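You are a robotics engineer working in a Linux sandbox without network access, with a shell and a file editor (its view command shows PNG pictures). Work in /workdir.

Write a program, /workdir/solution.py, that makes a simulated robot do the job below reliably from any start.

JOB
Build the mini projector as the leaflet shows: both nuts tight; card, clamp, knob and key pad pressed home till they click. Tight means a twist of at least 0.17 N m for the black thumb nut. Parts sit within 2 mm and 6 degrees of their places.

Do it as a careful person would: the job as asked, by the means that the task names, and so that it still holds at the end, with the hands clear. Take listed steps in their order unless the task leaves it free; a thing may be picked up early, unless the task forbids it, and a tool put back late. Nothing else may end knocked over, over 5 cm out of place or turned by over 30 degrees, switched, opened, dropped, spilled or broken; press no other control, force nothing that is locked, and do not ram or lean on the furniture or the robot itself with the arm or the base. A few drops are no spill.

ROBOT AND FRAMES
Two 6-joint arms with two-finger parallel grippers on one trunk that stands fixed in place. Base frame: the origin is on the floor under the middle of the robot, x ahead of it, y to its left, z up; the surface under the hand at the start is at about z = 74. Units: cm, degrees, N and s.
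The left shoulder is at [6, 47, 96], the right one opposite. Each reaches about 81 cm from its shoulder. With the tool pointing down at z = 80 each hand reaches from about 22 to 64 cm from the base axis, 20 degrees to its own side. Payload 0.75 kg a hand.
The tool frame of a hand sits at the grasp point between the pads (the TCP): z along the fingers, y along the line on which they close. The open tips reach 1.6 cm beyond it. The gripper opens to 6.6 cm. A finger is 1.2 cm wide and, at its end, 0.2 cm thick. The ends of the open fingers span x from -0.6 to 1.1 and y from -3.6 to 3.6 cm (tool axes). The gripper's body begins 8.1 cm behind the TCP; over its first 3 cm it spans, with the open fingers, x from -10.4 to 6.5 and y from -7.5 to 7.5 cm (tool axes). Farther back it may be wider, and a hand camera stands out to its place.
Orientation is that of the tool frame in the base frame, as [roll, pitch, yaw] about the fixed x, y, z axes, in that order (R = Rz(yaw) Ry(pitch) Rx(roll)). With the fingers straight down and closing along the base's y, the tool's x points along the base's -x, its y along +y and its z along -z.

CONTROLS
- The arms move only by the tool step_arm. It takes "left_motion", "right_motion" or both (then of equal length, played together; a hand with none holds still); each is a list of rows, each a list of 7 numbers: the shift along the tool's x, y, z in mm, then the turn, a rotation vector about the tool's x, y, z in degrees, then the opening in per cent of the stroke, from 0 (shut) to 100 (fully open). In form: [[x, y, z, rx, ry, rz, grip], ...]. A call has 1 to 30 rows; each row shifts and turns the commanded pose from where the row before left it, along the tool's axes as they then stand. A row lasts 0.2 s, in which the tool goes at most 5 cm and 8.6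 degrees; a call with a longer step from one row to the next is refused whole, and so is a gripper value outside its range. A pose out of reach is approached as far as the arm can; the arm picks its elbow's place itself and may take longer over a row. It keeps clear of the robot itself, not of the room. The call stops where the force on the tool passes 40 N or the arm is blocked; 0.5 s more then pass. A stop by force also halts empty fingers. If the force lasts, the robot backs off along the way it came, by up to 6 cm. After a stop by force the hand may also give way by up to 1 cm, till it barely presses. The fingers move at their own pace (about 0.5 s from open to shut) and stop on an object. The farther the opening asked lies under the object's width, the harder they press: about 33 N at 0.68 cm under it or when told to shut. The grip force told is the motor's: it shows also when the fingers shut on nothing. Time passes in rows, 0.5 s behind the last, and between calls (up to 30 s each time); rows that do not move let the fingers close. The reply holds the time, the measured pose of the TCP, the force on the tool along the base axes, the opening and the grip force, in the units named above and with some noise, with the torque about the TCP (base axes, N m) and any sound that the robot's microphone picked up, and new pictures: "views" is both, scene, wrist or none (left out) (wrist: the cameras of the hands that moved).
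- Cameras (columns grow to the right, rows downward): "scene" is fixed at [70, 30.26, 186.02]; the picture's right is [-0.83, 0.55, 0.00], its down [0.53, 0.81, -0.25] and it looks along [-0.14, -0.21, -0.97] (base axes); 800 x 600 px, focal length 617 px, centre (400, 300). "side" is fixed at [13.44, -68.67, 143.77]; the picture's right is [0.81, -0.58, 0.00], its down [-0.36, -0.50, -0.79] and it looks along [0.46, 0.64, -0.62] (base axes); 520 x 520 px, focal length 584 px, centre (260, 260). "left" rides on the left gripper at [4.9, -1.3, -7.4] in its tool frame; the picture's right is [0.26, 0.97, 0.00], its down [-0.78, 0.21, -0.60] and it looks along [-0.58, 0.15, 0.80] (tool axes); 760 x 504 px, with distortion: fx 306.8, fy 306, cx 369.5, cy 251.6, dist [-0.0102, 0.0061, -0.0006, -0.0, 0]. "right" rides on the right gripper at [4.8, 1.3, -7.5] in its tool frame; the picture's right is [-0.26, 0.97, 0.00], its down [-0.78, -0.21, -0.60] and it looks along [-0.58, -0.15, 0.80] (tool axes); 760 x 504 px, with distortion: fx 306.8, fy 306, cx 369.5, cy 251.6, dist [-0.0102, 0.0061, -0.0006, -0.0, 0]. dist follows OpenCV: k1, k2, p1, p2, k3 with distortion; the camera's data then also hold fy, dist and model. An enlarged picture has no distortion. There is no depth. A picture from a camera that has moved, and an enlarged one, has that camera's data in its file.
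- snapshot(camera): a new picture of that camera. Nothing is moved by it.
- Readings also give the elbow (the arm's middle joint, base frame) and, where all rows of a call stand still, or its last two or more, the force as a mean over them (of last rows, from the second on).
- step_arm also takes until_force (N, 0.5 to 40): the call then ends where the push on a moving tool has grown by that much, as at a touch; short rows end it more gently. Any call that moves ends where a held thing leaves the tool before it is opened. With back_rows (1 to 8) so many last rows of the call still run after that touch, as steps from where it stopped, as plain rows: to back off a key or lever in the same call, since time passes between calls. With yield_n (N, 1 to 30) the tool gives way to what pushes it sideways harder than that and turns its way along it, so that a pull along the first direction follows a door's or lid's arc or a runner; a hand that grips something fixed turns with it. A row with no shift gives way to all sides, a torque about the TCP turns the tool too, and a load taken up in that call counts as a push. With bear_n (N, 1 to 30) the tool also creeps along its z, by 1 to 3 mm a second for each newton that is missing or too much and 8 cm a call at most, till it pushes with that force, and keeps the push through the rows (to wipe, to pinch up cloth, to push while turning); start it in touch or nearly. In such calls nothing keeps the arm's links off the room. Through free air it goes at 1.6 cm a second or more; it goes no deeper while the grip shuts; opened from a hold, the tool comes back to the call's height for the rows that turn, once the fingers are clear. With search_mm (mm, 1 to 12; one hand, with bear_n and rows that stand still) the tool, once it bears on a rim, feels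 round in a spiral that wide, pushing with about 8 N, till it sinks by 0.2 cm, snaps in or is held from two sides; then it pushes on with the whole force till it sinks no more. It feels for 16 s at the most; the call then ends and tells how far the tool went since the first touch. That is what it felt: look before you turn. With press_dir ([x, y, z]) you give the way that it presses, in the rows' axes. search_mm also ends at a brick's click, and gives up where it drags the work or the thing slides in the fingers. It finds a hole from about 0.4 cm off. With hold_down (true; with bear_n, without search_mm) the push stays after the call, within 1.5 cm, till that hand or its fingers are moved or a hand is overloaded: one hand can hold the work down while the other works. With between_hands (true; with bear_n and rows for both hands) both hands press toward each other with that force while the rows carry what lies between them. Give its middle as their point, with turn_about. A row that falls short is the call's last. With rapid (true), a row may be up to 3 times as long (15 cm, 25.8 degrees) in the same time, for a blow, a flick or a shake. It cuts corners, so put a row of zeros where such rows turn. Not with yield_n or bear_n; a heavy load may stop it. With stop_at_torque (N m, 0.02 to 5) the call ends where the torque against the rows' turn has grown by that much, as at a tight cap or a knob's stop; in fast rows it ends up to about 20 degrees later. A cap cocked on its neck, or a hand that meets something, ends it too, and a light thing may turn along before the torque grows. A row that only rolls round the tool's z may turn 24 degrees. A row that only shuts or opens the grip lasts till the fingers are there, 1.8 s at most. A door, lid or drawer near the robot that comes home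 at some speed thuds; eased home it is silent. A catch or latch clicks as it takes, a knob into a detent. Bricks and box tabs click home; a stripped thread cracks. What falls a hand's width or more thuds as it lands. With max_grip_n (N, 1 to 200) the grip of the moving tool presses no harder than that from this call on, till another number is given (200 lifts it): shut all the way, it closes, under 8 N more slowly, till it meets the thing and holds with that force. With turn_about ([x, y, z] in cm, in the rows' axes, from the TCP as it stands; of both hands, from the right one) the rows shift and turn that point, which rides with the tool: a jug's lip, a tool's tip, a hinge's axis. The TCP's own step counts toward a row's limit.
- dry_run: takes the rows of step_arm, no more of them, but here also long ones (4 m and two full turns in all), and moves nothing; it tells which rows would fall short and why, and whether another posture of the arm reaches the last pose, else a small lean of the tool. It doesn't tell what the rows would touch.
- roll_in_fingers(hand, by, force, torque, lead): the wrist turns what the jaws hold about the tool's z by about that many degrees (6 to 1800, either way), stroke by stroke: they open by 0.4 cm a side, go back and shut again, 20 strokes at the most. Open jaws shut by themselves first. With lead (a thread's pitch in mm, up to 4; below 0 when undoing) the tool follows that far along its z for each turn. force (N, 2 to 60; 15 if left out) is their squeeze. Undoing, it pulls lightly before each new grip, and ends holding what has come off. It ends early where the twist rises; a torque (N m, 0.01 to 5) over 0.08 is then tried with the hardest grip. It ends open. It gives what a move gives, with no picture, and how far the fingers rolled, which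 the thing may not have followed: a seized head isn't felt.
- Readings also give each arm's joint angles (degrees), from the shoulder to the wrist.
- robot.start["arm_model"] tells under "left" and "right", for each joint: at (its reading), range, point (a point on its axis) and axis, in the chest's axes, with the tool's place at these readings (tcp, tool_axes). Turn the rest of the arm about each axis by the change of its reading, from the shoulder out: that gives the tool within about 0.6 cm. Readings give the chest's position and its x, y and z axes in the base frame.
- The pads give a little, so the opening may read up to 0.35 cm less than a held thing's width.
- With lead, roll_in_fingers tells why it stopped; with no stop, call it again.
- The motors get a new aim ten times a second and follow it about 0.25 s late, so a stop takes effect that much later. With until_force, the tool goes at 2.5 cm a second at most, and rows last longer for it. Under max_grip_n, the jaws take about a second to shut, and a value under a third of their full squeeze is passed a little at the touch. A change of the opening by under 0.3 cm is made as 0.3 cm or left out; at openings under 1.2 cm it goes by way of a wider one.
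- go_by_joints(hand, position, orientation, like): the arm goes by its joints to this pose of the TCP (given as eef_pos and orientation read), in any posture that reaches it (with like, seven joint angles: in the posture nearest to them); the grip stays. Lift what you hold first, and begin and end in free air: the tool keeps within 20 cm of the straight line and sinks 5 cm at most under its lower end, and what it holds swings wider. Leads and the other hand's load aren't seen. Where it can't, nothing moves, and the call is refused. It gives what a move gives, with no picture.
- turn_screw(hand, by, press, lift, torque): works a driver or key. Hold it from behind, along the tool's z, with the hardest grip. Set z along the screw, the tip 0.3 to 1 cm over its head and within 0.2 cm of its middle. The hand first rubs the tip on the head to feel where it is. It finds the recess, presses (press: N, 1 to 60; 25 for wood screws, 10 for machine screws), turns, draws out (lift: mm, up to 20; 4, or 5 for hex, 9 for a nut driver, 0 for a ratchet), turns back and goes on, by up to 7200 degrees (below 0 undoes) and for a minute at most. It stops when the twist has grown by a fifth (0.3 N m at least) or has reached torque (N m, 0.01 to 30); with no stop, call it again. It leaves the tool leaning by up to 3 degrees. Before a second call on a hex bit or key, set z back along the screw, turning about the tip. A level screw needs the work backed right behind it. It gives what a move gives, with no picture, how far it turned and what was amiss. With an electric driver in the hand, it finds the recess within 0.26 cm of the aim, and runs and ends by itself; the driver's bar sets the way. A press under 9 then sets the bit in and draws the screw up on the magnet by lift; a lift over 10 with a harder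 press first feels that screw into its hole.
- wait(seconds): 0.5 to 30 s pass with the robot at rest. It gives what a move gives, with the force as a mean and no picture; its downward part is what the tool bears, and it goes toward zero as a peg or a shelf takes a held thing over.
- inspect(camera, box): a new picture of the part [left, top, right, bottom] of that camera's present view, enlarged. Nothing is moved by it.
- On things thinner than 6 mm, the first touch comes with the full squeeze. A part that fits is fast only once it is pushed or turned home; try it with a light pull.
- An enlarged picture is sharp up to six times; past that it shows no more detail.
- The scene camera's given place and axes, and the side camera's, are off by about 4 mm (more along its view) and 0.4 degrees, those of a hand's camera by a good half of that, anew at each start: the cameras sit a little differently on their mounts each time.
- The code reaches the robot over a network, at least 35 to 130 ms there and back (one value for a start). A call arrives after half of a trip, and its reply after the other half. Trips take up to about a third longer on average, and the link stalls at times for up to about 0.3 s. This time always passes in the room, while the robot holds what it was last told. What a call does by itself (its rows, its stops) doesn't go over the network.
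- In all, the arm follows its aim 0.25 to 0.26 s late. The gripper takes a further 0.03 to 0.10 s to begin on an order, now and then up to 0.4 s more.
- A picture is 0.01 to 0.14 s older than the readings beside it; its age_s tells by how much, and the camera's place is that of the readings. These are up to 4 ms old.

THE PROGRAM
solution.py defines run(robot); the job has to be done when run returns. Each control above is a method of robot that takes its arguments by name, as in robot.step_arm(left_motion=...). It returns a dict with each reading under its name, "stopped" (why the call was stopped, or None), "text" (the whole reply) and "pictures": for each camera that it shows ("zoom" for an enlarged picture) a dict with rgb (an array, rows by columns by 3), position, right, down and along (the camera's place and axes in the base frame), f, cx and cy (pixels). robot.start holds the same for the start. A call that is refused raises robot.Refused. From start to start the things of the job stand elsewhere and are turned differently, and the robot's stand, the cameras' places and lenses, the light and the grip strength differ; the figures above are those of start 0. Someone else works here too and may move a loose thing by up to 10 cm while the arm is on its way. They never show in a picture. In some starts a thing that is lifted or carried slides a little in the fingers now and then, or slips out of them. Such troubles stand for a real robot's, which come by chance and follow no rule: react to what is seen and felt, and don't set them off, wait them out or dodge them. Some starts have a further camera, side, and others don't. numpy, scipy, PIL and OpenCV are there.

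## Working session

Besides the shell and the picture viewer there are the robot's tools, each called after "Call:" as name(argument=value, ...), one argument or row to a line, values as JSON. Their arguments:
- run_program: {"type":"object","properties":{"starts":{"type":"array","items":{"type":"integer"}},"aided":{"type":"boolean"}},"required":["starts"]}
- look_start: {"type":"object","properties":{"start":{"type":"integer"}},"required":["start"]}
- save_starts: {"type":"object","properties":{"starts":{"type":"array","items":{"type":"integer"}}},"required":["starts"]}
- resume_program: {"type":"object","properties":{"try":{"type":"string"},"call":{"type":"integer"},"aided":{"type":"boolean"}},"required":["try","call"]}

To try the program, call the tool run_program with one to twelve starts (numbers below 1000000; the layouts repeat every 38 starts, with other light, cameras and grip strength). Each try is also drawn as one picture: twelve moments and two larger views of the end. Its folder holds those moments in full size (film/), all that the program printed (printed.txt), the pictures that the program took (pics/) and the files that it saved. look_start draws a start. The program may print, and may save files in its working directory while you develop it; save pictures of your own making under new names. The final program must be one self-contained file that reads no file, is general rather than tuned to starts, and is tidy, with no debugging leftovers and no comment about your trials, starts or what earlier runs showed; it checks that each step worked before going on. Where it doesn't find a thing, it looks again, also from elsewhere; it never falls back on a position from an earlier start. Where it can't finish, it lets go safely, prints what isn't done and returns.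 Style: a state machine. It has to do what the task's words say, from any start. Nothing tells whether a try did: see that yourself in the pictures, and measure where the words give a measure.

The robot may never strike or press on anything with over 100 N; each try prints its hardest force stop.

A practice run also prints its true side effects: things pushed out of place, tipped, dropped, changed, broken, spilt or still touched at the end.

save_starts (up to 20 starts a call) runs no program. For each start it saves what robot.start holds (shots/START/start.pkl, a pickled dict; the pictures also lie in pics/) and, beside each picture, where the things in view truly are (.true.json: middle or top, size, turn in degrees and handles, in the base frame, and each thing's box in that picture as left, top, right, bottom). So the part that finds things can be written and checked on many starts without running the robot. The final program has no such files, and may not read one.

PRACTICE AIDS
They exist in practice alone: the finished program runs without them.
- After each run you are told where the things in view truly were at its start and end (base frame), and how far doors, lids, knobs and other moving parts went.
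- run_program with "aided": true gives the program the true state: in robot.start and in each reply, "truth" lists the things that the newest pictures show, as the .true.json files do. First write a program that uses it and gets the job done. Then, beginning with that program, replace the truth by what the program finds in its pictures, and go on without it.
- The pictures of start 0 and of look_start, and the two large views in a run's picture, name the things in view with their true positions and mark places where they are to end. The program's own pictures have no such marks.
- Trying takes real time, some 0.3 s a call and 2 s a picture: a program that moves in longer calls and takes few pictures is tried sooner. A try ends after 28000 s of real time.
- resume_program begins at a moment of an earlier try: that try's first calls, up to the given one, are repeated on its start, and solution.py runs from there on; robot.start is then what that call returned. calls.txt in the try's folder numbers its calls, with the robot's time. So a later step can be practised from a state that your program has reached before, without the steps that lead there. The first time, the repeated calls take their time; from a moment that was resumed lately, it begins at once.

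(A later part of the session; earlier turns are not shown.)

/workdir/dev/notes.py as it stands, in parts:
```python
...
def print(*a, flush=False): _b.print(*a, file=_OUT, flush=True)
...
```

```bash
cd /workdir && cat src/55_arm.py; cat dev/seg.sh; cat dev/leads.py
```

```text
# ---------------------------------------------------------------- arms

RUN_IN = 1.2


class Trouble(Exception):
    """A step did not work out; the state machine looks again and retries."""


class Shortfall(Trouble):
    """An arm could not reach a pose, and went as near to it as it could."""


def pose_of(reply, hand):
    T = shift(*reply[hand + "_eef_pos"])
    T[:3, :3] = Rotation.from_euler("xyz", reply[hand + "_orientation"], degrees=True).as_matrix()
    return T


def line(A, B, step=2.5):
    """Poses from A (left out) to B, slowing toward the end."""
    distance, angle = gap(A, B)
    count = math.ceil(1.5 * max(distance / step, angle / 6.0, 0.1))
    return [blend(A, B, 1 - (1 - (i + 1) / count) ** 1.5) for i in range(count)]


class Arm:
    """Moves the true tool pose, making up for the joints' offsets, sag and friction."""

    SAG = np.array([0.0, -0.115, -0.14, -0.8, -0.8, 0.0])
    FRICTION = np.array([0.25, 0.7, 0.4, 0.12, 0.15, 0.3])
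    STICKY = np.array([0.2, 0.2, 0.2, 0.06, 0.06, 0.3])
    RUN_UP = np.array([0.35, 0.4, 0.35, 0.25, 0.25, 0.6])
    STIFFNESS = np.array([2.0, 4.3, 2.1, 0.43, 1.0, 0.3])
    WRIST = np.array([0, 0, 0, 1, 1, 1])
    FLEX = spread(0.025, 0.025, 0.1, 0.06)

    def __init__(self, robot, belief, hand):
        self.robot, self.hand = robot, hand
        self.joints = Joints(belief, hand)
        self.tool = Frame(belief, self.joints, np.eye(4), self.FLEX)
        self.aim, self.grip, self.heard = None, FULL_OPENING, ""
        self.way, self.bias, self.error = np.ones(6), np.zeros(3), np.zeros(3)
        self.slant, self.height, self.up = np.zeros(6), 0.0, UP
        self.calibrated = self.parked = False
        self.adrift = True
        self.take(robot.start)
        self.mount = inv(pose_of(robot.start, hand)) @ camera_pose(robot.start["pictures"][hand])
        self.camera = Frame(belief, self.tool, self.mount, spread(0.2, 0.25, 0.15, 0.15))

    @property
    def pose(self):
        return self.tool.pose

    @property
    def roll(self):
        return MIRROR[self.hand] * self.joints.read[5]

    def shoulder_torque(self, weight):
        """What the shoulder has to bear (N m) with this weight (N) in the hand."""
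        return gravity_torques(self.hand, self.joints.read)[1] - weight * jacobian(self.hand, self.joints.read)[2, 1] / 100

    def hand_items(self):
        return [(jaws(round(self.opening, 1)), self.pose), (PALM, self.pose)]

    def link_items(self):
        frames = link_frames(self.hand, self.joints.read)
        return [(UPPER_LINK, frames[1]), (FORE_LINK, frames[2])]

    def take(self, reply):
        """Notes a reply. Returns why the call did not go as asked, if so; the commanded pose is then only roughly known."""
        self.reply, self.opening = reply, reply[self.hand + "_opening"]
        self.twist = -pose_of(reply, self.hand)[:3, 2] @ reply[self.hand + "_wrist_torque"]
        self.heard += reply["text"]
        read = inverse(self.hand, pose_of(reply, self.hand))
        told = np.delete(reply[self.hand + "_joint angles"], 2)
        self.follow(read if np.abs(read - told).max() < 3 else told)
        halt = reply["stopped"] or ("fell short of its reach" if "out of reach" in reply["text"] else None)
        if halt:
            self.lose_aim()
        return halt

    def lose_aim(self):
        sag = self.SAG * gravity_torques(self.hand, self.joints.read)
        self.aim = forward(self.hand, self.joints.read + sag - np.clip(sag, -self.FRICTION, self.FRICTION))
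        self.bias, self.adrift = np.zeros(3), True

    def follow(self, read):
        before = self.joints.pose
        self.joints.take(read)
        distance, angle = gap(before, self.joints.pose)
        keep = math.exp(-distance / 25 - angle / 60)
        self.tool.fade(keep, self.FLEX)
        self.tool.local = from_twist(keep * to_twist(self.tool.local))

    def angles(self, pose):
        """The joint readings at which the tool truly has this pose."""
        q = inverse(self.hand, pose @ inv(self.tool.local))
        if np.isnan(q).any():
            raise Trouble("a pose is out of reach")
        return q - self.joints.offsets - Joints.BENDING * gravity_torques(self.hand, q)

    def aim_for(self, q):
        """The pose to command so that the joints, turning the way they do, come to rest at these readings."""
        return shift(*self.bias) @ forward(self.hand, q + self.SAG * gravity_torques(self.hand, q) + self.FRICTION * self.way)

    def row(self, step):
        self.aim = self.aim @ from_twist(step)
        return [*step[:3] * 10, *step[3:] / DEG, min(100.0, 100 * self.grip / FULL_OPENING)]

    def rows_to(self, aims):
        rows = []
        for target in aims:
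            distance, angle = gap(self.aim, target)
            for left in range(math.ceil(max(distance / 4.8, angle / 8.3, 0.5)), 0, -1):
                rows.append(self.row(to_twist(inv(self.aim) @ target) / left))
        return rows

    def roll_rows(self, degrees, pace):
        count = math.ceil(abs(degrees) / pace)
        return [self.row(np.r_[0, 0, 0, 0, 0, degrees / count * DEG]) for _ in range(count)]

    def play(self, rows, **options):
        """Runs rows; returns why they were stopped, if they were."""
        self.parked = False
        for first in range(0, len(rows), 30):
            motion = {self.hand + "_motion": np.array(rows[first:first + 30]).tolist()}
            halt = self.take(self.robot.step_arm(**motion, **options))
            if halt:
                return halt
        return None

    def send(self, aims, **options):
        halt = self.play(self.rows_to(aims), **options)
        if halt:
            raise (Trouble if self.reply["stopped"] else Shortfall)("the %s arm %s" % (self.hand, halt))

    def jump(self, pose):
        """Goes by the joints through free air. That makes the commanded pose known again, as it is not after a stop."""
        q, self.bias = self.angles(pose), np.zeros(3)
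        aim = self.aim_for(q)
        angles = Rotation.from_matrix(aim[:3, :3]).as_euler("xyz", degrees=True)
        reply = self.robot.go_by_joints(hand=self.hand, position=aim[:3, 3].tolist(), orientation=angles.tolist(),
                                        like=np.insert(q, 2, 0).tolist())
        self.aim, self.adrift = aim, False
        self.take(reply)

    def aims_along(self, path):
        """Commands for a path of joint readings. A joint that would have to turn back only a little stays."""
        expected, aims = self.joints.read, []
        for q in path:
            moves = ((q - expected) * self.way > 0) | (np.abs(q - expected) > self.STICKY)
            self.way = np.where(moves, np.sign(q - expected), self.way)
            expected = np.where(moves, q, expected)
            aims.append(self.aim_for(expected))
        return aims

    def glide(self, poses, **options):
        """Follows true tool poses."""
        self.send(self.aims_along([self.angles(pose) for pose in poses]), **options)

    def leaning(self, pose, force):
        """The command that keeps the tool at a pose while it bears straight down with this force."""
        q = self.angles(pose)
        torques = -force * jacobian(self.hand, q)[2] / 100
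        self.way = np.where(np.abs(torques) > 0.3 * self.STIFFNESS * self.FRICTION, np.sign(torques), self.way)
        return self.aim_for(q + torques / self.STIFFNESS)

    def slanted(self, gate, height):
        return self.angles(raised(gate, height, self.up)) - np.clip(height / RUN_IN, 0, 1.4) * self.slant

    def line_up(self, gate, path, scale=1.0, up=UP):
        """Follows a path to above a gate pose and starts down toward it. Each joint gets a run-up, so that it
        keeps turning one way from here on and its friction stays the same."""
        self.up, natural = up, self.angles(gate) - self.angles(raised(gate, RUN_IN, up))
        way = np.where(np.abs(natural) > 0.06, np.sign(natural), self.way)
        self.slant, self.height = scale * way * np.maximum(self.RUN_UP - np.abs(natural), 0), 1.5 * RUN_IN
        aims = self.aims_along([self.angles(pose) - 1.4 * self.slant for pose in path + [raised(gate, self.height, up)]])
        self.way = way
        self.creep(gate, RUN_IN, 0.8, aims)
        if np.linalg.norm(self.error) > 2.2:
            self.lose_aim()
            raise Trouble("the %s hand is not where it was sent" % self.hand)

    def creep(self, gate, height, gain=0.0, lead=(), **options):
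        """Sinks to this height over the gate, and learns with this gain how far the tool falls short of its aim."""
        heights = np.linspace(self.height, height, 1 + max(2, math.ceil(abs(self.height - height) / 0.35)))[1:]
        self.height = height
        self.send([*lead] + [self.aim_for(self.slanted(gate, h)) for h in heights], **options)
        self.error = forward(self.hand, self.slanted(gate, height))[:3, 3] - forward(self.hand, self.joints.read)[:3, 3]
        note("servo", self, self.error)
        if np.linalg.norm(self.error) < (1.2 if lead else 0.7):
            self.bias = np.clip(self.bias + gain * self.error, -0.9, 0.9)

    def settle(self, pose):
        """Makes up for most of what the tool misses a pose by, but for no more than a few millimetres."""
        error = self.angles(pose) - self.joints.read
        error *= min(0.8, 0.4 / max(1e-6, np.linalg.norm(self.miss(pose))))
        way = np.where(np.abs(error) > self.STICKY, np.sign(error), self.way)
        change = np.where(error * way > 0, error, 0) + self.FRICTION * (way - self.way)
        self.way = way
        self.send([forward(self.hand, inverse(self.hand, self.aim) + change)] * 2)
        note("servo", self, self.miss(pose))

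    def rock(self, pose, force, size):
        """Bears down at a pose while the wrist circles the tips by up to size (cm) and twists them to and fro."""
        q = inverse(self.hand, self.leaning(pose, force)) - self.FRICTION * self.way * self.WRIST
        self.way, aims = self.way * (1 - self.WRIST), []
        for k, share in enumerate(np.r_[np.linspace(0.25, 1, 7), np.ones(6), 0.7, 0.4, 0]):
            swing = np.array([0, 0, 0, math.cos(k), math.sin(k), math.sin(1.4 * k)])
            reach = self.FRICTION + size / DEG / np.array([1, 1, 1, HAND_LENGTH * max(0.5, math.sin(q[4] * DEG)), HAND_LENGTH, 5.5])
            aims.append(forward(self.hand, q + share * swing * reach))
        self.send(aims)

    def miss(self, pose, point=(0, 0, TIP)):
        """How far a point that rides on the tool is from where this tool pose would put it."""
        return apply(pose, point) - apply(self.pose, point)

    def set_grip(self, opening, **options):
        self.grip = min(max(opening, 0.0), FULL_OPENING)
        self.send([self.aim] * 2, **options)
#!/bin/bash
# seg.sh RUN_startN FROMCALL TOCALL
awk -v a=$2 -v b=$3 '/^[A-Z_]+ t=/{c=substr($4,2)+0} c>=a&&c<=b' /workdir/runs/$1/log.txt | cut -c1-${4:-190}
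# last lead of each seat check, with the true offset
import glob,re,sys,collections,numpy as np
R=collections.defaultdict(list)
for f in sorted(glob.glob('/workdir/runs/0[5-9]*_start*/log.txt')):
    if int(f.split('/')[-2][:3])<53: continue
    seq=[]
    for l in open(f):
        m=re.match(r'   VERIFY #\d+ (.+) snug ([\d.]+) loose ([\d.]+) lead ([+\d.-]+) \[(.*?)\] \[(.*?)\]',l)
        if m: seq.append((m.group(1),float(m.group(4)),m.group(5),float(m.group(2))))
        m=re.match(r'   SEATED (.+) \[(.*)\]',l)
        if seq and (m or l.startswith('verify:') or l.startswith('CHOOSE')):
            R[seq[0][0]].append(([s[1] for s in seq],f.split('/')[-2],m.group(2) if m else 'REJ' if l.startswith('verify') else '?',seq[-1][2])); seq=[]
for n,rows in R.items():
    last=np.array([r[0][-1] for r in rows]); print(n,len(rows),np.percentile(last,[50,75,90]).round(3))
    for r in sorted(rows,key=lambda r:-r[0][-1]):
        if r[0][-1]>float(sys.argv[1]): print('     ',*r)
```

```bash
cd /workdir && grep -n "lens" runs/064_start306/log.txt | head -5; dev/seg.sh 064_start306 378 440 170 | grep -v "^   servo" | head -90
```

```text
18:   enter lens 0.46 [62.2 12.8] 77
31:   RIVALS #5 lens r0:0.44 r0:0.19 [61.9 13.7 75.5] | tilt 160 true 0 [61.5, 13.3, 75.8]
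32:   RIVALS #6 lens r0:0.44 r0:0.18 [61.9 13.8 75.6] | tilt 163 true 0 [61.5, 13.3, 75.8]
75:   audit lens 35 of 413
76:   see #18 lens 0.49 d=[-4.0 -6.1 -7.8] [-0.7 -0.6 -0.5] err [-0 -1 -8]
CHOOSE t=636 cpu=93 c378
   plan lens left w3.0 lean25->(29,4)25
APPROACH t=636 cpu=93 c378
   see #158 lens 0.50 d=[-0.7 -1.3 0.1] [-0.0 0.5 0.1] err [2 -2 -0]
   turns lens [0.50 0.03 0.24 0.01]
GRASP t=641 cpu=94 c381
   see #159 lens 0.49 d=[-0.0 -0.2 0.3] [-0.1 0.2 -0.1] err [2 -2 0]
   grip 2.84 of 3.00 f=26.5
LIFT t=649 cpu=94 c386
CARRY t=651 cpu=94 c387
   see #160 lens 0.30 d=[1.7 1.0 2.4] [1.0 -0.4 -1.6] err [5 1 0]
   see #161 chassis 0.72 d=[0.6 0.1 -0.1] [-0.2 -0.1 0.2] err [2 2 0]
CHOOSE t=659 cpu=95 c390
   plan lens left w3.0 lean25->(29,4)25
CARRY t=659 cpu=95 c390
   see #162 lens 0.30 d=[0.5 0.2 0.3] [-0.2 -0.1 -0.3] err [5 2 1]
   see #163 chassis 0.71 d=[0.3 -0.1 0.2] [-0.1 -0.0 0.1] err [2 2 1]
INSERT t=661 cpu=95 c392
   see #164 lens 0.31 d=[-2.1 -0.1 -0.6] [-0.2 0.7 -0.3] err [3 2 0]
   see #165 chassis 0.68 d=[-0.4 0.1 -0.3] [0.0 -0.1 0.1] err [2 2 0]
   DOWN h 0.78 of 0.80 xy[-0.3 -0.3] F[2 2 7] RIM
   ROCK0 h 0.78 -> 0.45 xy[0.0 -0.6] F[4 -2 7] 
   ROCK0 h 0.45 -> 0.21 xy[0.3 -0.5] F[1 0 7] 
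   see #166 lens 0.29 d=[-0.4 -0.5 6.5] [0.5 14.8 0.9] err [2 2 -0]
insert: the lens has turned in the fingers
RECOVER t=675 cpu=96 c400
CHOOSE t=678 cpu=96 c402
   plan lens left w3.0 lean25->(29,4)10
CARRY t=678 cpu=96 c402
   see #167 lens 0.40 d=[-0.6 -0.1 -0.8] [-0.2 0.6 -0.2] err [1 2 -0]
   see #168 chassis 0.72 d=[0.2 0.1 0.1] [-0.1 0.1 -0.0] err [2 2 1]
INSERT t=680 cpu=97 c404
   see #169 lens 0.28 d=[0.4 0.1 -0.2] [0.6 -0.3 0.0] err [2 1 -1]
   see #170 chassis 0.59 d=[-0.1 0.0 -0.2] [-0.0 -0.1 -0.1] err [2 2 0]
   DOWN h 0.45 of 0.80 xy[0.3 -0.9] F[2 2 2] 
   ROCK0 h 0.45 -> 0.20 xy[0.2 -1.1] F[2 1 8] 
   see #171 lens 0.26 d=[0.1 0.2 1.7] [0.3 2.8 -0.4] err [2 2 -1]
RELEASE t=690 cpu=98 c411
VERIFY t=694 cpu=98 c414
   TRUTH c415 projector lens [61.5 13.3 75.8] -> [28.6 4.8 77.7] tilt 5 yaw -92.0
   see #172 chassis 0.62 d=[-0.1 -0.2 -0.0] [-0.1 0.1 0.0] err [2 2 0]
   VERIFY #173 lens snug 0.38 loose 0.42 lead +0.055 [-0.4 1.4 2.9] [-1.6 2.6 -1.1] bare 0.12
   see #174 chassis 0.54 d=[-0.2 0.1 0.0] [-0.1 -0.2 -0.1] err [2 2 0]
   VERIFY #175 lens snug 0.38 loose 0.50 lead +0.091 [0.0 1.7 3.2] [18.5 2.8 -2.4] bare 0.14
   see #176 chassis 0.66 d=[0.2 0.2 0.1] [0.0 0.0 -0.1] err [2 2 1]
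   VERIFY #177 lens snug 0.44 loose 0.50 lead +0.064 [-0.4 1.4 1.9] [-6.7 4.4 -1.7] bare 0.06
   see #178 chassis 0.56 d=[-0.1 0.0 -0.1] [-0.1 -0.1 -0.1] err [2 2 0]
   VERIFY #179 lens snug 0.45 loose 0.50 lead +0.066 [0.2 1.3 2.5] [-7.6 3.5 -1.6] bare 0.14
   SEATED lens [-2.0 -1.1 3.2] OFF
CHOOSE t=720 cpu=113 c422
   plan clamp right w4.8 lean45->(32,-32)45 + right w4.8 lean102->(31,5)12
APPROACH t=736 cpu=115 c424
   see #180 clamp 0.61 d=[-1.0 3.3 -1.5] [0.6 -0.7 0.7] err [-1 2 -1]
   turns clamp [0.62 0.44 0.37 0.41]
GRASP t=746 cpu=116 c428
   see #181 clamp 0.53 d=[0.3 -0.7 -1.6] [0.1 -0.2 0.2] err [0 -0 -2]
   grip 4.72 of 4.80 f=22.6
LIFT t=753 cpu=116 c433
CARRY t=755 cpu=116 c434
   see #182 clamp 0.56 d=[-0.1 0.2 0.2] [-0.6 0.0 0.0] err [-1 1 -2]
SET_DOWN t=761 cpu=116 c437
RELEASE t=766 cpu=116 c440
```

```bash
cd /workdir && cat dev/notes.py | head -150
```

```text
import pickle, io, os, time as _t, traceback
_N = [0]; _J = [None]; _SERVO = []; _T0 = _t.process_time(); _LOG = []; _VIEWS = []; _CALLS = [0]; _TRUTH = [[]]
_TN = dict(chassis='chassis', lamp='lamp', funnel='funnel', fan='fan', board='board', speaker='speaker', lens='projector lens', cover='cover', card='card', clamp='clamp', nut='nut', mirror='mirror', knob='knob', keypad='key', projector='#')
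_TN.update({'white plate': 'grooved', 'orange plate': 'orange', 'blue plate': 'blue'})
import builtins as _b
_OUT = open('log.txt', 'w')
def print(*a, flush=False): _b.print(*a, file=_OUT, flush=True)
def _f(v, n=2): return '[' + ' '.join('%.*f' % (n, x) for x in np.ravel(v)) + ']'
Arm.force = property(lambda s: np.array(s.reply.get(s.hand + '_mean force', s.reply[s.hand + '_contact_force'])))
def _opt(name, default=None): return globals().get('DEV_' + name, default)
class _Proxy:
    def __init__(s, robot, start=None): s._r = robot; s.start = start or robot.start; s.Refused = robot.Refused
    def __getattr__(s, name):
        f = getattr(s._r, name)
        def call(**k):
            r = f(**k); _CALLS[0] += 1
            if 'truth' in r and r.get('pictures'): _TRUTH[0] = r['truth']; _moved(r['truth'])
            if name not in ('inspect', 'snapshot'):
                _LOG.append((_CALLS[0], name, k, {a: b for a, b in r.items() if a not in ('pictures', 'truth')}))
                extra = [l for l in r['text'].split('\n') if not l.startswith(('left_', 'right_', 'clock', 'chest', 'left joints', 'right joints', 'stops so far'))]
                if extra and name != 'go_by_joints': print('   TEXT c%d' % _CALLS[0], ' | '.join(extra)[:500])
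            return r
        return call
def _true(t):
    c = [np.array(x['centre']) for x in _TRUTH[0] if _TN.get(t.name, '#') in x['name']]
    return min(c, key=lambda p: np.linalg.norm(p - t.centre)) if c else None
def _ref(s):
    for n, k in KINDS.items():
        if k.shape is s: return n
    for n in ('PALM', 'PLATFORM', 'UPPER_LINK', 'FORE_LINK'):
        if globals()[n] is s: return n
    return ('jaws', round(2 * np.abs(s.solids[0].points[:, 1]).min(), 2))
def _shot(tag, view, shape, pose):
    _N[0] += 1
    im = (255 * (view.rgb / 255.) ** 0.7).astype(np.uint8); w = _J[0].world
    others = [(s, T) for s, T in w.occluders(view) if s is not shape or gap(T, pose)[0] > 1.5]
    for u in Outline(view, shape, pose, others, 900).uv: cv2.circle(im, (int(round(u[0])), int(round(u[1]))), 1, (255, 0, 0) if 'card' not in tag else (0, 255, 255), -1)
    cv2.putText(im, '%d %s' % (_N[0], tag), (5, 22), 0, 0.8, (255, 255, 0), 2)
    cv2.imwrite('o%03d.jpg' % _N[0], im[..., ::-1]); return _N[0]
class _P(pickle.Pickler):
    def persistent_id(s, o):
        if isinstance(o, _Proxy): return ('robot',)
        if isinstance(o, type) and globals().get(o.__name__) is o: return ('g', o.__name__)
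        if isinstance(o, Kind): return ('k', [n for n, k in KINDS.items() if k is o][0])
        if isinstance(o, Shape) and _ref(o) in KINDS: return ('s', _ref(o))
        if isinstance(o, Step): return ('t', [i for i, x in enumerate(LEAFLET_STEPS) if x is o][0])
def _load(path, proxy):
    class U(pickle.Unpickler):
        def persistent_load(s, p): return {'robot': lambda: proxy, 'g': lambda: globals()[p[1]], 'k': lambda: KINDS[p[1]], 's': lambda: KINDS[p[1]].shape, 't': lambda: LEAFLET_STEPS[p[1]]}[p[0]]()
    return U(open(path, 'rb')).load()
def _flush():
    pickle.dump(_LOG, open('log.pkl', 'wb')); pickle.dump(_VIEWS, open('views.pkl', 'wb'))
def _keep(n, t, v, F):
    if _opt('VIEWS'):
        w = _J[0].world; same = [x for x in _VIEWS if x['id'] == id(v) and x['call'] == _CALLS[0]]
        _VIEWS.append(dict(n=n, id=id(v), call=_CALLS[0], jpg=same[0]['jpg'] if same else cv2.imencode('.jpg', v.rgb, [1, 94, cv2.IMWRITE_JPEG_SAMPLING_FACTOR, 0x111111])[1], f=v.f, centre=v.centre, camera=v.pose, name=t.name, pose=t.pose,
                       parent=type(t.parent).__name__, doubt=w.doubt(v.camera, t, t.shape) if hasattr(v.camera, 'sway') else None, fit=F.pose, merit=F.merit, truth=_TRUTH[0], others=[(_ref(s), T) for s, T in w.occluders(v, t)], riders=[(x.name, inv(t.pose) @ x.pose) for x in w.riders(t)]))
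_LAST = {}
def _moved(truth):
    job = _J[0]
    for x in truth:
        c = np.array(x['centre']); old = _LAST.setdefault(x['name'], [])
        if old and min(np.linalg.norm(c - o) for o in old) > 0.45 and not (job and job.holding and _TN.get(job.thing.name, '#') in x['name']):
            print('   TRUTH c%d %s %s -> %s tilt %s yaw %s' % (_CALLS[0], x['name'], _f(min(old, key=lambda o: np.linalg.norm(c - o)), 1), _f(c, 1), x.get('tilt'), x.get('yaw')))
    for name in {x['name'] for x in truth}:
        if not (job and job.holding and _TN.get(job.thing.name, '#') in name): _LAST[name] = [np.array(x['centre']) for x in truth if x['name'] == name] + (_LAST[name][:3] if 'groov' in name else [])
def note(kind, *a):
    if kind != 'servo' and _SERVO: print('   servo', ' '.join(_SERVO)); _SERVO.clear()
    if kind == 'state':
        job = _J[0] = a[0]
        print('%s t=%.0f cpu=%.0f c%d' % (a[1].upper(), max(x.reply['clock'] for x in job.arms.values()), _t.process_time() - _T0, _CALLS[0]), flush=True)
        if a[1] == 'choose' and _opt('SAVE'):
            st = job.robot.start; st = dict(st, pictures={k: dict(v, rgb=np.broadcast_to(np.uint8(0), v['rgb'].shape)) for k, v in st['pictures'].items()})
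            for v in st['pictures'].values(): v['shape'] = v.pop('rgb').shape
            for x in job.arms.values(): x.reply = {k: v for k, v in x.reply.items() if k != 'pictures'}
            _P(open('s%d.pkl' % _CALLS[0], 'wb')).dump((job, st, _CALLS[0]))
        if a[1] == 'choose': _flush()
        if job.troubles > _opt('TROUBLES', 99) or _CALLS[0] > _opt('CALLS', 1600) or (job.steps and job.steps[0].name == _opt('UNTIL')): raise SystemExit
    elif kind == 'measure':
        t, v, F = a; d = offset(t.shape, t.pose, F.pose); w = _J[0].world; tr = _true(t)
        n = _shot('%s %.2f' % (t.name, F.merit), v, t.shape, F.pose)
        print('   see #%d %s %.2f d=%s %s' % (n, t.name, F.merit, _f(d[:3] * 10, 1), _f(d[3:] / DEG, 1)), '' if tr is None else 'err ' + _f(10 * (apply(F.pose, t.shape.centre) - tr), 0))
        _keep(n, t, v, F)
    elif kind == 'rivals':
        t, v, R = a; tr = [x for x in _TRUTH[0] if _TN.get(t.name, '#') in x['name']]; tr = min(tr, key=lambda x: np.linalg.norm(np.array(x['centre']) - t.centre), default={})
        n = _shot('%s rivals' % t.name, v, t.shape, R[0][1].pose if R else t.pose); _keep(n, t, v, R[0][1] if R else Fit(t.pose))
        if _VIEWS: _VIEWS[-1]['rivals'] = [(m, f.pose) for m, f in R]
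        print('   RIVALS #%d %s' % (n, t.name), ' '.join('r%d:%.2f' % (t.kind.rest_near(f.pose)[0], m) for m, f in R[:4]), _f(apply(R[0][1].pose, t.shape.centre), 1) if R else '', '| tilt %.0f true' % (math.acos(np.clip(R[0][1].pose[2, 2], -1, 1)) / DEG if R else -1), tr.get('tilt'), tr.get('centre'))
    elif kind == 'fingers': print('   fingers %.2f' % a[2].merit, _f(to_twist(inv(a[0].pose) @ a[2].pose)[:3]))
    elif kind == 'enter': print('   enter %s %.2f' % (a[0], a[3]), _f(a[2].pose[:2, 3], 1), round(heading(a[2].pose)))
    elif kind == 'bench': print('   bench %.1f -> %.1f' % a)
    elif kind == 'servo': _SERVO.append(_f(a[1] * 10, 1))
    elif kind == 'plan':
        print('   plan', a[0].thing.name, ' + '.join('%s w%.1f%s lean%.0f->(%.0f,%.0f)%.0f' % (l.hand, l.grip.width, '~' if l.grip.span > l.grip.width else '', math.acos(min(1, -(a[0].thing.pose @ l.grip.pose)[2, 2])) / DEG, *l.goal[:2, 3], math.acos(min(1, -(l.goal @ l.grip.pose)[2, 2])) / DEG) for l in a[1]))
    elif kind == 'grip': print('   grip %.2f of %.2f f=%s' % (a[0].arm.opening, a[0].leg.grip.width, a[0].arm.reply[a[0].arm.hand + '_gripper_force']))
    elif kind == 'descend': print('   DOWN h %.2f of %.2f xy%s F%s %s' % (a[1], a[2], _f(a[3][:2] * 10, 1), _f(a[0].arm.force, 0), 'RIM' if a[1] > a[2] - 0.25 else ''))
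    elif kind == 'rock': print('   ROCK%d h %.2f -> %.2f xy%s F%s %s' % (a[1], a[2], a[0].height(), _f(a[0].arm.miss(a[0].goal(), a[0].thing.local[:3, 3])[:2] * 10, 1), _f(a[0].arm.force, 0), 'CLICK' if 'snap' in a[0].arm.heard else ''))
    elif kind == 'audit':
        print('   audit %s %d of %d' % (a[0].name, a[1], a[2]))
    elif kind == 'stroke': x = a[0].arm; print('   stroke %.2f twist %.2f z %.2f q6 %.0f open %.2f f %s F%s' % (a[1], x.twist, x.pose[2, 3], x.joints.read[5], x.opening, x.reply[x.hand + '_gripper_force'], _f(x.force, 0)), _f(apply(inv(x.pose) @ a[0].host.pose, a[0].step.seat[:3, 3])), (a[2] or '')[30:70])
    elif kind == 'press': print('   press %d h %.2f F%s %s' % (a[1], a[2], _f(a[0].arm.force, 0), 'CLICK' if 'snap' in a[0].arm.heard else ''))
    elif kind == 'verify':
        c, v, snug, loose, bare = a; t = c.thing; best = copy.copy(c.rivals[0] if c.rivals else snug); H = t.host.pose; best.pose = H @ best.pose
        e = offset(t.shape, H @ c.seat, best.pose); n = _shot('%s %.2f' % (t.name, best.merit), v, t.shape, best.pose); _keep(n, t, v, best)
        print('   VERIFY #%d %s snug %.2f loose %.2f lead %+.3f %s %s' % (n, t.name, snug.merit, loose.merit, c.lead, _f(e[:3] * 10, 1), _f(e[3:] / DEG, 1)), 'bare %.2f' % bare)
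    elif kind == 'seated':
        t = a[0].thing; c = [x for x in _TRUTH[0] if 'chassis' in x['name']]; tr = _true(t)
        if c and tr is not None:
            C = shift(*c[0]['centre'][:2], TABLE) @ turn(2, c[0]['yaw']); e = apply(inv(C), tr) - apply(inv(a[0].chassis.pose), t.centre)
            print('   SEATED %s %s%s' % (t.name, _f(e * 10, 1), ' OFF' if np.abs(e).max() > 0.2 else ''))
    elif kind != 'guess': print('   ' + kind, *[_f(x) if isinstance(x, np.ndarray) else '%.2f' % x if isinstance(x, float) else x for x in a])
def run(robot):
    proxy = _Proxy(robot)
    try:
        if _opt('RESUME'):
            job, proxy.start, _CALLS[0] = _load('/workdir/runs/' + _opt('RESUME'), proxy)
            for v in proxy.start['pictures'].values(): v['rgb'] = np.zeros(v['shape'], np.uint8)
            for t in job.world.things: t.__dict__.setdefault('sought', False); t.__dict__.setdefault('doubtful', False); t.__dict__.setdefault('lost', not t.found); t.__dict__.setdefault('least', 1.0)
            job.__dict__.setdefault('turned', None); job.__dict__.setdefault('misfits', 0); job.__dict__.setdefault('swept', 0); [(t.__dict__.setdefault('phantoms', []), t.__dict__.setdefault('hunts', 0)) for t in job.world.things]
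            job.survey = lambda: (job.__dict__.pop('survey'), job.choose)[1]; job.survey.__name__ = 'resumed'
        else: job = Job(proxy)
        if _opt('ONLY'): job.steps = [s for s in job.steps if s.name in _opt('ONLY')]
        if _opt('HOOK'): _opt('HOOK')(job)
        job.run()
    except SystemExit: print('dev stop')
    except Exception: print(traceback.format_exc()[-900:]); _b.print('CRASH')
    finally: _flush()
```

```bash
cd /workdir && python dev/leads.py 0.012 | cut -c1-170
```

```text
board 30 [0. 0. 0.]
speaker 28 [-0.002  0.     0.028]
      [0.033, 0.03] 054_start227 0.5 0.3 -0.0 -1.0 0.7 1.5
      [0.07, 0.05, 0.029] 054_start229 0.6 -0.0 0.0 -0.8 0.7 1.7
      [0.05, 0.029] 064_start305 0.6 -0.0 0.0 -1.0 0.5 2.0
      [0.062, 0.028] 054_start234 0.2 -0.6 0.0 -1.1 0.3 2.4
      [0.064, 0.014] 054_start233 -0.4 0.2 0.0 -1.5 0.1 3.1
funnel 28 [0. 0. 0.]
lamp 28 [0. 0. 0.]
      [0.0, 0.032] 064_start331 -1.0 0.0 -0.0 3.0 -0.3 1.0
orange plate 28 [0.    0.005 0.017]
      [0.0, 0.028] 054_start233 0.6 -0.2 -0.0 0.6 -0.3 1.5
      [0.0, 0.023] 056_start237 0.7 -0.1 0.0 -1.3 0.3 2.9
      [-0.119, 0.018] 054_start228 -0.4 0.2 0.0 -0.6 -0.1 1.9
      [0.0, 0.017] 064_start331 -1.0 0.0 0.0 0.2 0.1 1.6
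      [0.037, 0.016] 054_start226 -0.3 -1.0 0.0 0.3 0.5 1.1
      [0.0, 0.015] 064_start305 -0.4 -0.2 0.0 -1.0 0.4 1.7
white plate 57 [0.021 0.031 0.041]
      [0.0, 0.056, 0.079, 0.078] 053_start220 REJ -0.7 0.4 2.8
      [0.048, 0.085, 0.072, 0.06] 064_start372 0.0 0.0 -0.0 -0.3 -0.7 1.9
      [0.227, 0.066, 0.062, 0.053] 054_start232 -0.1 0.3 0.0 -0.9 1.4 4.1
      [0.107, 0.08, 0.055, 0.052] 054_start234 0.2 0.6 -0.0 0.3 -0.3 2.3
      [0.183, 0.155, 0.101, 0.048] 064_start310 1.0 0.0 -0.0 -0.1 0.7 9.5
      [0.032, 0.043, 0.044] 064_start372 -0.0 0.0 0.0 -0.1 0.4 3.2
      [0.058, 0.038, 0.039] 054_start236 -0.5 -0.2 0.0 -0.2 -0.3 2.2
      [-0.056, 0.045, 0.038] 064_start356 -0.1 0.2 -0.0 -0.0 -0.8 1.8
      [0.127, 0.097, 0.036] 054_start234 0.1 0.2 -0.0 0.2 0.2 2.8
      [0.038, 0.034] 053_start224 0.7 -0.9 0.0 -0.8 0.2 2.3
      [0.0, 0.043, 0.034] 054_start230 1.0 -1.0 0.0 -0.3 -0.6 1.7
      [-0.094, 0.036, 0.034] 064_start306 0.0 -1.0 0.0 -0.5 -0.2 2.2
      [0.011, 0.033] 064_start300 0.0 -0.0 0.0 -0.6 -0.2 3.1
      [-0.013, 0.032] 053_start220 -0.0 0.0 0.0 -0.5 0.3 1.8
      [0.0, 0.031] 054_start233 -0.4 0.3 -0.0 0.1 0.3 1.9
      [0.0, 0.03] 053_start224 0.7 0.2 -0.0 -0.1 -0.4 2.2
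      [0.0, 0.03] 054_start226 -1.0 0.2 0.0 -0.6 -0.0 2.2
      [0.0, 0.03] 064_start305 -0.3 -0.2 0.0 -1.1 -0.1 2.9
      [0.044, 0.027] 053_start220 -0.0 1.0 0.0 -0.2 -1.2 2.6
      [0.0, 0.027] 064_start356 -0.6 0.2 0.0 -4.1 -0.6 10.3
      [0.028, 0.026] 054_start232 -0.4 -0.6 0.0 -0.7 0.3 1.9
      [0.028, 0.026] 064_start381 0.7 -0.2 0.0 -0.9 -0.3 2.1
      [0.034, 0.025] 054_start235 0.0 0.0 0.0 0.0 -0.3 2.0
      [0.04, 0.024] 056_start237 1.3 0.7 -0.0 -0.4 -0.4 1.8
      [0.0, 0.023] 064_start331 0.0 0.0 0.0 0.3 -0.4 1.7
      [0.0, 0.022] 054_start229 -0.3 -0.2 0.0 -0.6 0.1 2.3
      [0.137, 0.052, 0.022] 064_start310 1.0 0.0 -0.0 0.3 -0.4 2.8
      [0.0, 0.038, 0.022] 064_start331 0.0 0.0 0.0 0.6 -0.0 1.8
      [0.03, 0.021] 054_start231 -0.0 -1.0 0.0 -0.6 0.1 2.1
      [-0.012, 0.021] 064_start305 -0.4 -0.2 0.0 -1.3 0.0 4.7
      [-0.148, 0.018] 064_start381 -0.4 -0.2 -0.0 -0.9 0.1 2.3
      [-0.099, 0.017] 054_start235 -0.0 0.0 0.0 -1.0 -0.3 2.5
      [0.0, 0.017] 064_start300 -0.0 0.0 0.0 -1.0 -0.1 3.0
      [0.0, 0.016] 064_start367 0.0 -1.0 0.0 -0.4 0.3 2.1
      [0.0, 0.014] 054_start225 0.0 -1.1 -0.0 -0.9 0.3 1.4
      [-0.017, 0.013] 054_start228 -0.0 -0.5 0.0 -0.5 0.3 1.7
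      [0.04, 0.013] 056_start238 0.1 -1.0 0.0 -0.4 0.4 1.8
blue plate 29 [0.016 0.027 0.038]
      [-0.09, 0.045, 0.064, 0.081] 054_start230 REJ 0.0 -0.2 3.7
      [0.197, 0.129, 0.053, 0.057] 054_start234 0.2 0.2 0.0 -1.4 -0.9 2.8
      [0.04, 0.045, 0.074, 0.051] 064_start381 0.7 -0.3 -0.0 0.3 -0.6 1.7
      [0.06, 0.063, 0.035] 064_start318 -0.7 -0.0 0.0 0.0 -1.7 1.5
      [0.138, 0.093, 0.032] 054_start226 -0.4 -0.8 -0.0 -0.9 -2.3 1.9
      [0.028, 0.031] 056_start238 0.3 -0.3 0.0 -0.9 0.3 3.0
      [0.048, 0.028] 054_start235 -1.0 0.0 0.0 -0.6 0.8 2.1
      [0.101, 0.027] 053_start220 -1.0 0.0 0.0 -0.8 -0.5 2.1
      [0.0, 0.026] 054_start236 0.1 0.7 0.0 0.6 0.5 1.3
      [-0.043, 0.018] 054_start232 0.2 -0.0 0.0 -1.1 0.4 2.6
      [0.031, 0.018] 064_start305 0.7 -0.3 0.0 -1.0 0.3 2.2
      [0.0, 0.017] 056_start237 -0.3 -0.9 0.0 -1.2 0.5 2.9
      [0.16, 0.016] 064_start325 0.2 -1.1 0.0 -0.8 0.5 2.0
      [0.037, 0.016] 064_start356 -0.7 -0.0 0.0 0.5 -1.8 1.5
      [0.053, 0.045, 0.063, 0.016] 064_start374 -0.3 -0.9 -0.0 -0.1 0.7 1.7
      [0.085, 0.013] 054_start231 1.0 0.0 0.0 -0.1 0.1 1.6
fan 28 [0.    0.005 0.015]
      [0.287, 0.124, 0.041] 064_start306 -1.0 -0.0 0.0 -2.3 1.0 6.5
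      [0.075, 0.034] 064_start331 -1.0 1.0 -0.0 -0.7 0.5 3.0
      [0.0, 0.02] 064_start300 0.0 0.0 0.0 -1.5 -0.2 4.0
      [0.0, 0.013] 064_start318 -0.1 -1.1 0.0 -2.3 0.3 1.6
mirror 28 [0.    0.    0.015]
      [0.026, 0.034] 054_start225 -0.1 -0.0 0.0 -0.1 1.1 1.3
      [0.127, 0.019] 054_start234 0.2 -1.0 0.0 0.7 -0.1 0.8
      [0.0, 0.016] 064_start367 1.0 0.0 0.0 1.3 0.2 0.4
      [0.004, 0.059, 0.015] 054_start233 -0.4 1.0 -0.0 -0.1 1.2 2.3
lens 28 [0. 0. 0.]
      [0.055, 0.091, 0.064, 0.066] 064_start306 -2.0 -1.1 3.2 0.2 1.3 2.5
      [0.088, 0.035] 064_start372 1.0 -1.1 3.2 -0.6 -1.2 1.8
cover 29 [0.    0.013 0.019]
      [0.086, 0.083, 0.079, 0.077] 064_start306 REJ 0.3 -0.7 3.1
      [0.032, 0.032] 054_start230 1.0 -1.0 -0.5 -0.3 -3.0 1.6
      [0.026, 0.026] 064_start372 1.0 -1.0 1.5 -0.1 -1.1 1.3
      [0.011, 0.017] 064_start325 1.0 0.3 -0.5 -0.6 -1.7 -0.1
      [0.015, 0.016] 064_start306 -1.0 1.0 1.5 1.1 0.9 1.1
      [0.016, 0.013] 053_start224 -1.0 -0.2 -0.5 -1.5 -0.8 -0.6
      [0.01, 0.013] 054_start235 -0.0 -1.0 -0.5 -1.3 -2.8 -0.1
      [0.0, 0.013] 056_start237 0.0 0.0 -0.5 -1.2 -0.6 -0.7
```

```bash
cd /workdir && dev/seg.sh 064_start372 400 470 150 | grep -v "^   servo" | grep -v "^   see.*chassis" | head -60
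```

```text
GRASP t=732 cpu=113 c400
   see #154 fan 0.47 d=[0.8 -0.4 -1.0] [0.4 -0.3 -0.0] err [-2 -1 -1]
   grip 1.12 of 1.20 f=24.1
LIFT t=740 cpu=113 c406
CARRY t=742 cpu=113 c407
   see #155 fan 0.44 d=[-0.3 0.3 0.6] [1.3 -1.0 0.3] err [-2 -1 -1]
INSERT t=749 cpu=114 c409
   see #157 fan 0.47 d=[0.2 0.1 -0.1] [0.6 -0.4 -0.1] err [-2 -1 -0]
   DOWN h 0.55 of 1.20 xy[0.4 0.2] F[-0 1 0] 
   see #159 fan 0.53 d=[1.1 0.3 0.6] [-0.3 -0.1 -0.4] err [-2 -1 1]
RELEASE t=757 cpu=114 c416
VERIFY t=761 cpu=114 c419
   TRUTH c420 cooling fan [61.5 7.1 76.0] -> [30.6 6.5 76.8] tilt 0 yaw -90.0
   VERIFY #161 fan snug 0.42 loose 0.43 lead -0.000 [0.3 -0.7 0.2] [-0.6 -9.9 0.6] bare 0.06
   VERIFY #163 fan snug 0.34 loose 0.34 lead +0.038 [-5.8 -0.6 16.7] [0.6 -11.0 -0.0] bare 0.03
   VERIFY #165 fan snug 0.43 loose 0.45 lead -0.072 [-2.2 -0.0 4.7] [-2.3 5.9 -0.6] bare 0.08
   SEATED fan [-0.0 -0.0 0.0]
CHOOSE t=779 cpu=120 c425
   plan mirror left w5.6 lean12->(36,-6)12
APPROACH t=779 cpu=120 c425
   see #166 rack 0.75 d=[-1.2 0.1 -0.3] [0.0 -0.0 0.4] 
   see #167 mirror 0.66 d=[-0.5 0.3 -0.2] [0.5 -0.8 0.4] err [-2 -1 -0]
GRASP t=791 cpu=121 c429
   see #168 rack 0.70 d=[-0.2 -0.1 0.2] [0.1 -0.1 0.4] 
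   see #169 mirror 0.63 d=[0.0 0.1 0.2] [0.5 0.0 0.1] err [-2 -1 0]
   grip 5.47 of 5.60 f=32.1
LIFT t=801 cpu=121 c436
CARRY t=803 cpu=121 c437
   see #170 mirror 0.58 d=[0.5 -0.3 -0.4] [0.1 -0.0 -0.3] err [-3 -1 -0]
INSERT t=810 cpu=121 c439
   see #172 mirror 0.59 d=[-0.1 -0.0 0.1] [-0.2 0.0 -0.0] err [-3 -1 0]
   DOWN h 1.58 of 1.60 xy[-2.4 1.7] F[-0 1 4] RIM
   ROCK0 h 1.58 -> 1.07 xy[0.3 -0.6] F[1 -1 -0] 
   ROCK0 h 1.07 -> 0.43 xy[0.2 -0.7] F[1 -2 1] 
   ROCK0 h 0.43 -> -0.01 xy[0.3 -0.8] F[-0 0 4] 
   see #174 mirror 0.58 d=[-0.2 0.1 0.3] [-0.3 -0.0 -0.1] err [-2 -1 0]
RELEASE t=828 cpu=122 c448
VERIFY t=832 cpu=122 c451
   TRUTH c452 green framed mirror [51.1 31.4 76.8] -> [36.2 -5.8 77.0] tilt 0 yaw 135.0
   VERIFY #176 mirror snug 0.63 loose 0.64 lead +0.000 [-0.3 0.6 0.2] [-0.3 0.4 -0.3] bare 0.06
   VERIFY #178 mirror snug 0.62 loose 0.63 lead +0.000 [-0.0 0.6 0.2] [0.4 -0.3 0.2] bare 0.09
   SEATED mirror [-1.0 -1.0 0.0]
CHOOSE t=835 cpu=124 c454
   plan lens right w3.0 lean32->(29,-5)25
APPROACH t=846 cpu=124 c456
   see #179 lens 0.48 d=[-0.7 0.5 -0.4] [0.1 0.1 0.2] err [-2 -1 -1]
   turns lens [0.49 0.02 0.09 0.02]
GRASP t=855 cpu=125 c460
   see #180 lens 0.54 d=[0.0 0.3 -0.0] [-0.1 0.0 -0.3] err [-2 -0 -0]
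   grip 2.83 of 3.00 f=32.9
LIFT t=867 cpu=126 c468
CARRY t=869 cpu=126 c469
   see #181 lens 0.50 d=[-1.9 -0.5 -0.3] [-0.8 0.9 1.0] err [-2 0 -1]
```

```bash
cd /workdir && grep -h "SEATED lens" runs/0[4-6]*/log.txt | sed 's/.*\[//;s/\].*//' | python -c "
import sys,numpy as np
A=np.array([[float(x) for x in l.split()] for l in sys.stdin]); print(len(A)); print(np.round(A[:,1],1).tolist()); print(np.round(A[:,2],1).tolist()); print(A.mean(0),A.std(0))"; dev/seg.sh 064_start372 468 490 150 | grep -v "^   servo" | head -40
```

```text
81
[0.5, -0.3, -0.1, -0.1, 0.0, 0.9, -0.1, 0.9, -0.7, 1.0, 0.9, -0.1, -0.1, -0.1, -0.9, -1.1, 0.1, 0.1, 0.3, 0.1, -0.3, -0.4, -0.2, -0.6, -0.2, 0.8, -0.1, 0.1, 0.5, 0.6, -1.9, -1.4, -0.7, -0.5, -1.5, 0.3, -1.3, -0.3, 0.5, -0.1, 0.3, -0.1, -0.1, 0.6, -0.1, -0.3, 0.4, -0.1, -0.6, 0.5, 0.4, 0.9, -0.1, -0.1, -0.4, 0.7, -0.2, -0.6, -0.6, 0.7, -0.1, -1.1, 0.5, -0.1, -1.1, -0.1, 0.3, 1.0, 0.3, -0.1, -0.3, -1.1, -0.1, 0.3, -1.3, -0.1, 0.3, -1.1, -1.1, 0.5, -0.3]
[0.2, 0.2, 0.2, 0.2, 0.2, 0.2, 0.2, 0.2, 0.2, 0.2, 0.2, 0.2, 0.2, 0.2, 0.2, 0.2, 0.2, 0.2, 0.2, 0.2, 0.2, 0.2, 0.2, 0.2, 0.2, 0.2, 0.2, 0.2, 0.2, 0.2, 0.2, 0.2, 0.2, 0.2, 0.2, 0.2, 0.2, 0.2, 0.2, 0.2, 0.2, 0.2, 0.2, 0.2, 0.2, 0.2, 0.2, 0.2, 0.2, 0.2, 0.2, 0.2, 0.2, 0.2, 0.2, 0.2, 0.2, 0.2, 0.2, 0.2, 0.2, 0.2, 0.2, 0.2, 0.2, 0.2, 0.2, 0.2, 0.2, 0.2, 0.2, 3.2, 0.2, 0.2, 1.2, 0.2, 0.2, 0.2, 3.2, 0.2, 0.2]
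[ 0.11481481 -0.11234568  0.28641975] [0.63772573 0.63018373 0.47654961]
LIFT t=867 cpu=126 c468
CARRY t=869 cpu=126 c469
   see #181 lens 0.50 d=[-1.9 -0.5 -0.3] [-0.8 0.9 1.0] err [-2 0 -1]
   see #182 chassis 0.60 d=[0.5 0.2 -0.2] [-0.3 0.0 -0.4] err [-3 0 0]
INSERT t=872 cpu=126 c471
   see #183 lens 0.48 d=[-0.1 -0.0 0.1] [-0.2 -0.2 0.1] err [-2 -0 -0]
   see #184 chassis 0.52 d=[0.7 -0.2 0.1] [-0.1 -0.2 -0.2] err [-2 -0 0]
   DOWN h 0.39 of 0.80 xy[0.6 1.6] F[-0 0 -0] 
   ROCK0 h 0.28 -> 0.20 xy[-0.2 1.5] F[1 -2 8] 
   see #185 lens 0.44 d=[-0.1 0.0 1.0] [-0.1 1.4 0.0] err [-2 -1 -0]
RELEASE t=884 cpu=127 c479
VERIFY t=888 cpu=127 c482
   TRUTH c483 projector lens [57.3 -4.7 75.8] -> [29.1 -6.0 77.7] tilt 20 yaw -89.0
   see #186 chassis 0.67 d=[-0.0 0.0 -0.2] [-0.0 0.0 -0.0] err [-3 -0 0]
   VERIFY #187 lens snug 0.48 loose 0.56 lead +0.088 [-0.7 -1.5 3.9] [-6.0 1.7 0.8] bare 0.21
   see #188 chassis 0.52 d=[0.6 0.1 0.3] [-0.1 0.0 0.2] err [-2 -0 1]
   VERIFY #189 lens snug 0.45 loose 0.47 lead +0.035 [-0.6 -1.2 1.8] [-6.4 2.5 1.3] bare 0.08
   SEATED lens [1.0 -1.1 3.2] OFF
CHOOSE t=896 cpu=130 c485
   plan clamp left w4.8 lean25->(48,6)25 + right w4.8 lean45->(32,-32)45 + right w4.8 lean90->(32,-6)0
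APPROACH t=908 cpu=132 c487
   see #190 clamp 0.54 d=[0.2 0.2 -0.6] [-0.1 0.1 -0.3] err [-3 0 -1]
   turns clamp [0.54 0.35 0.34 0.40]
```

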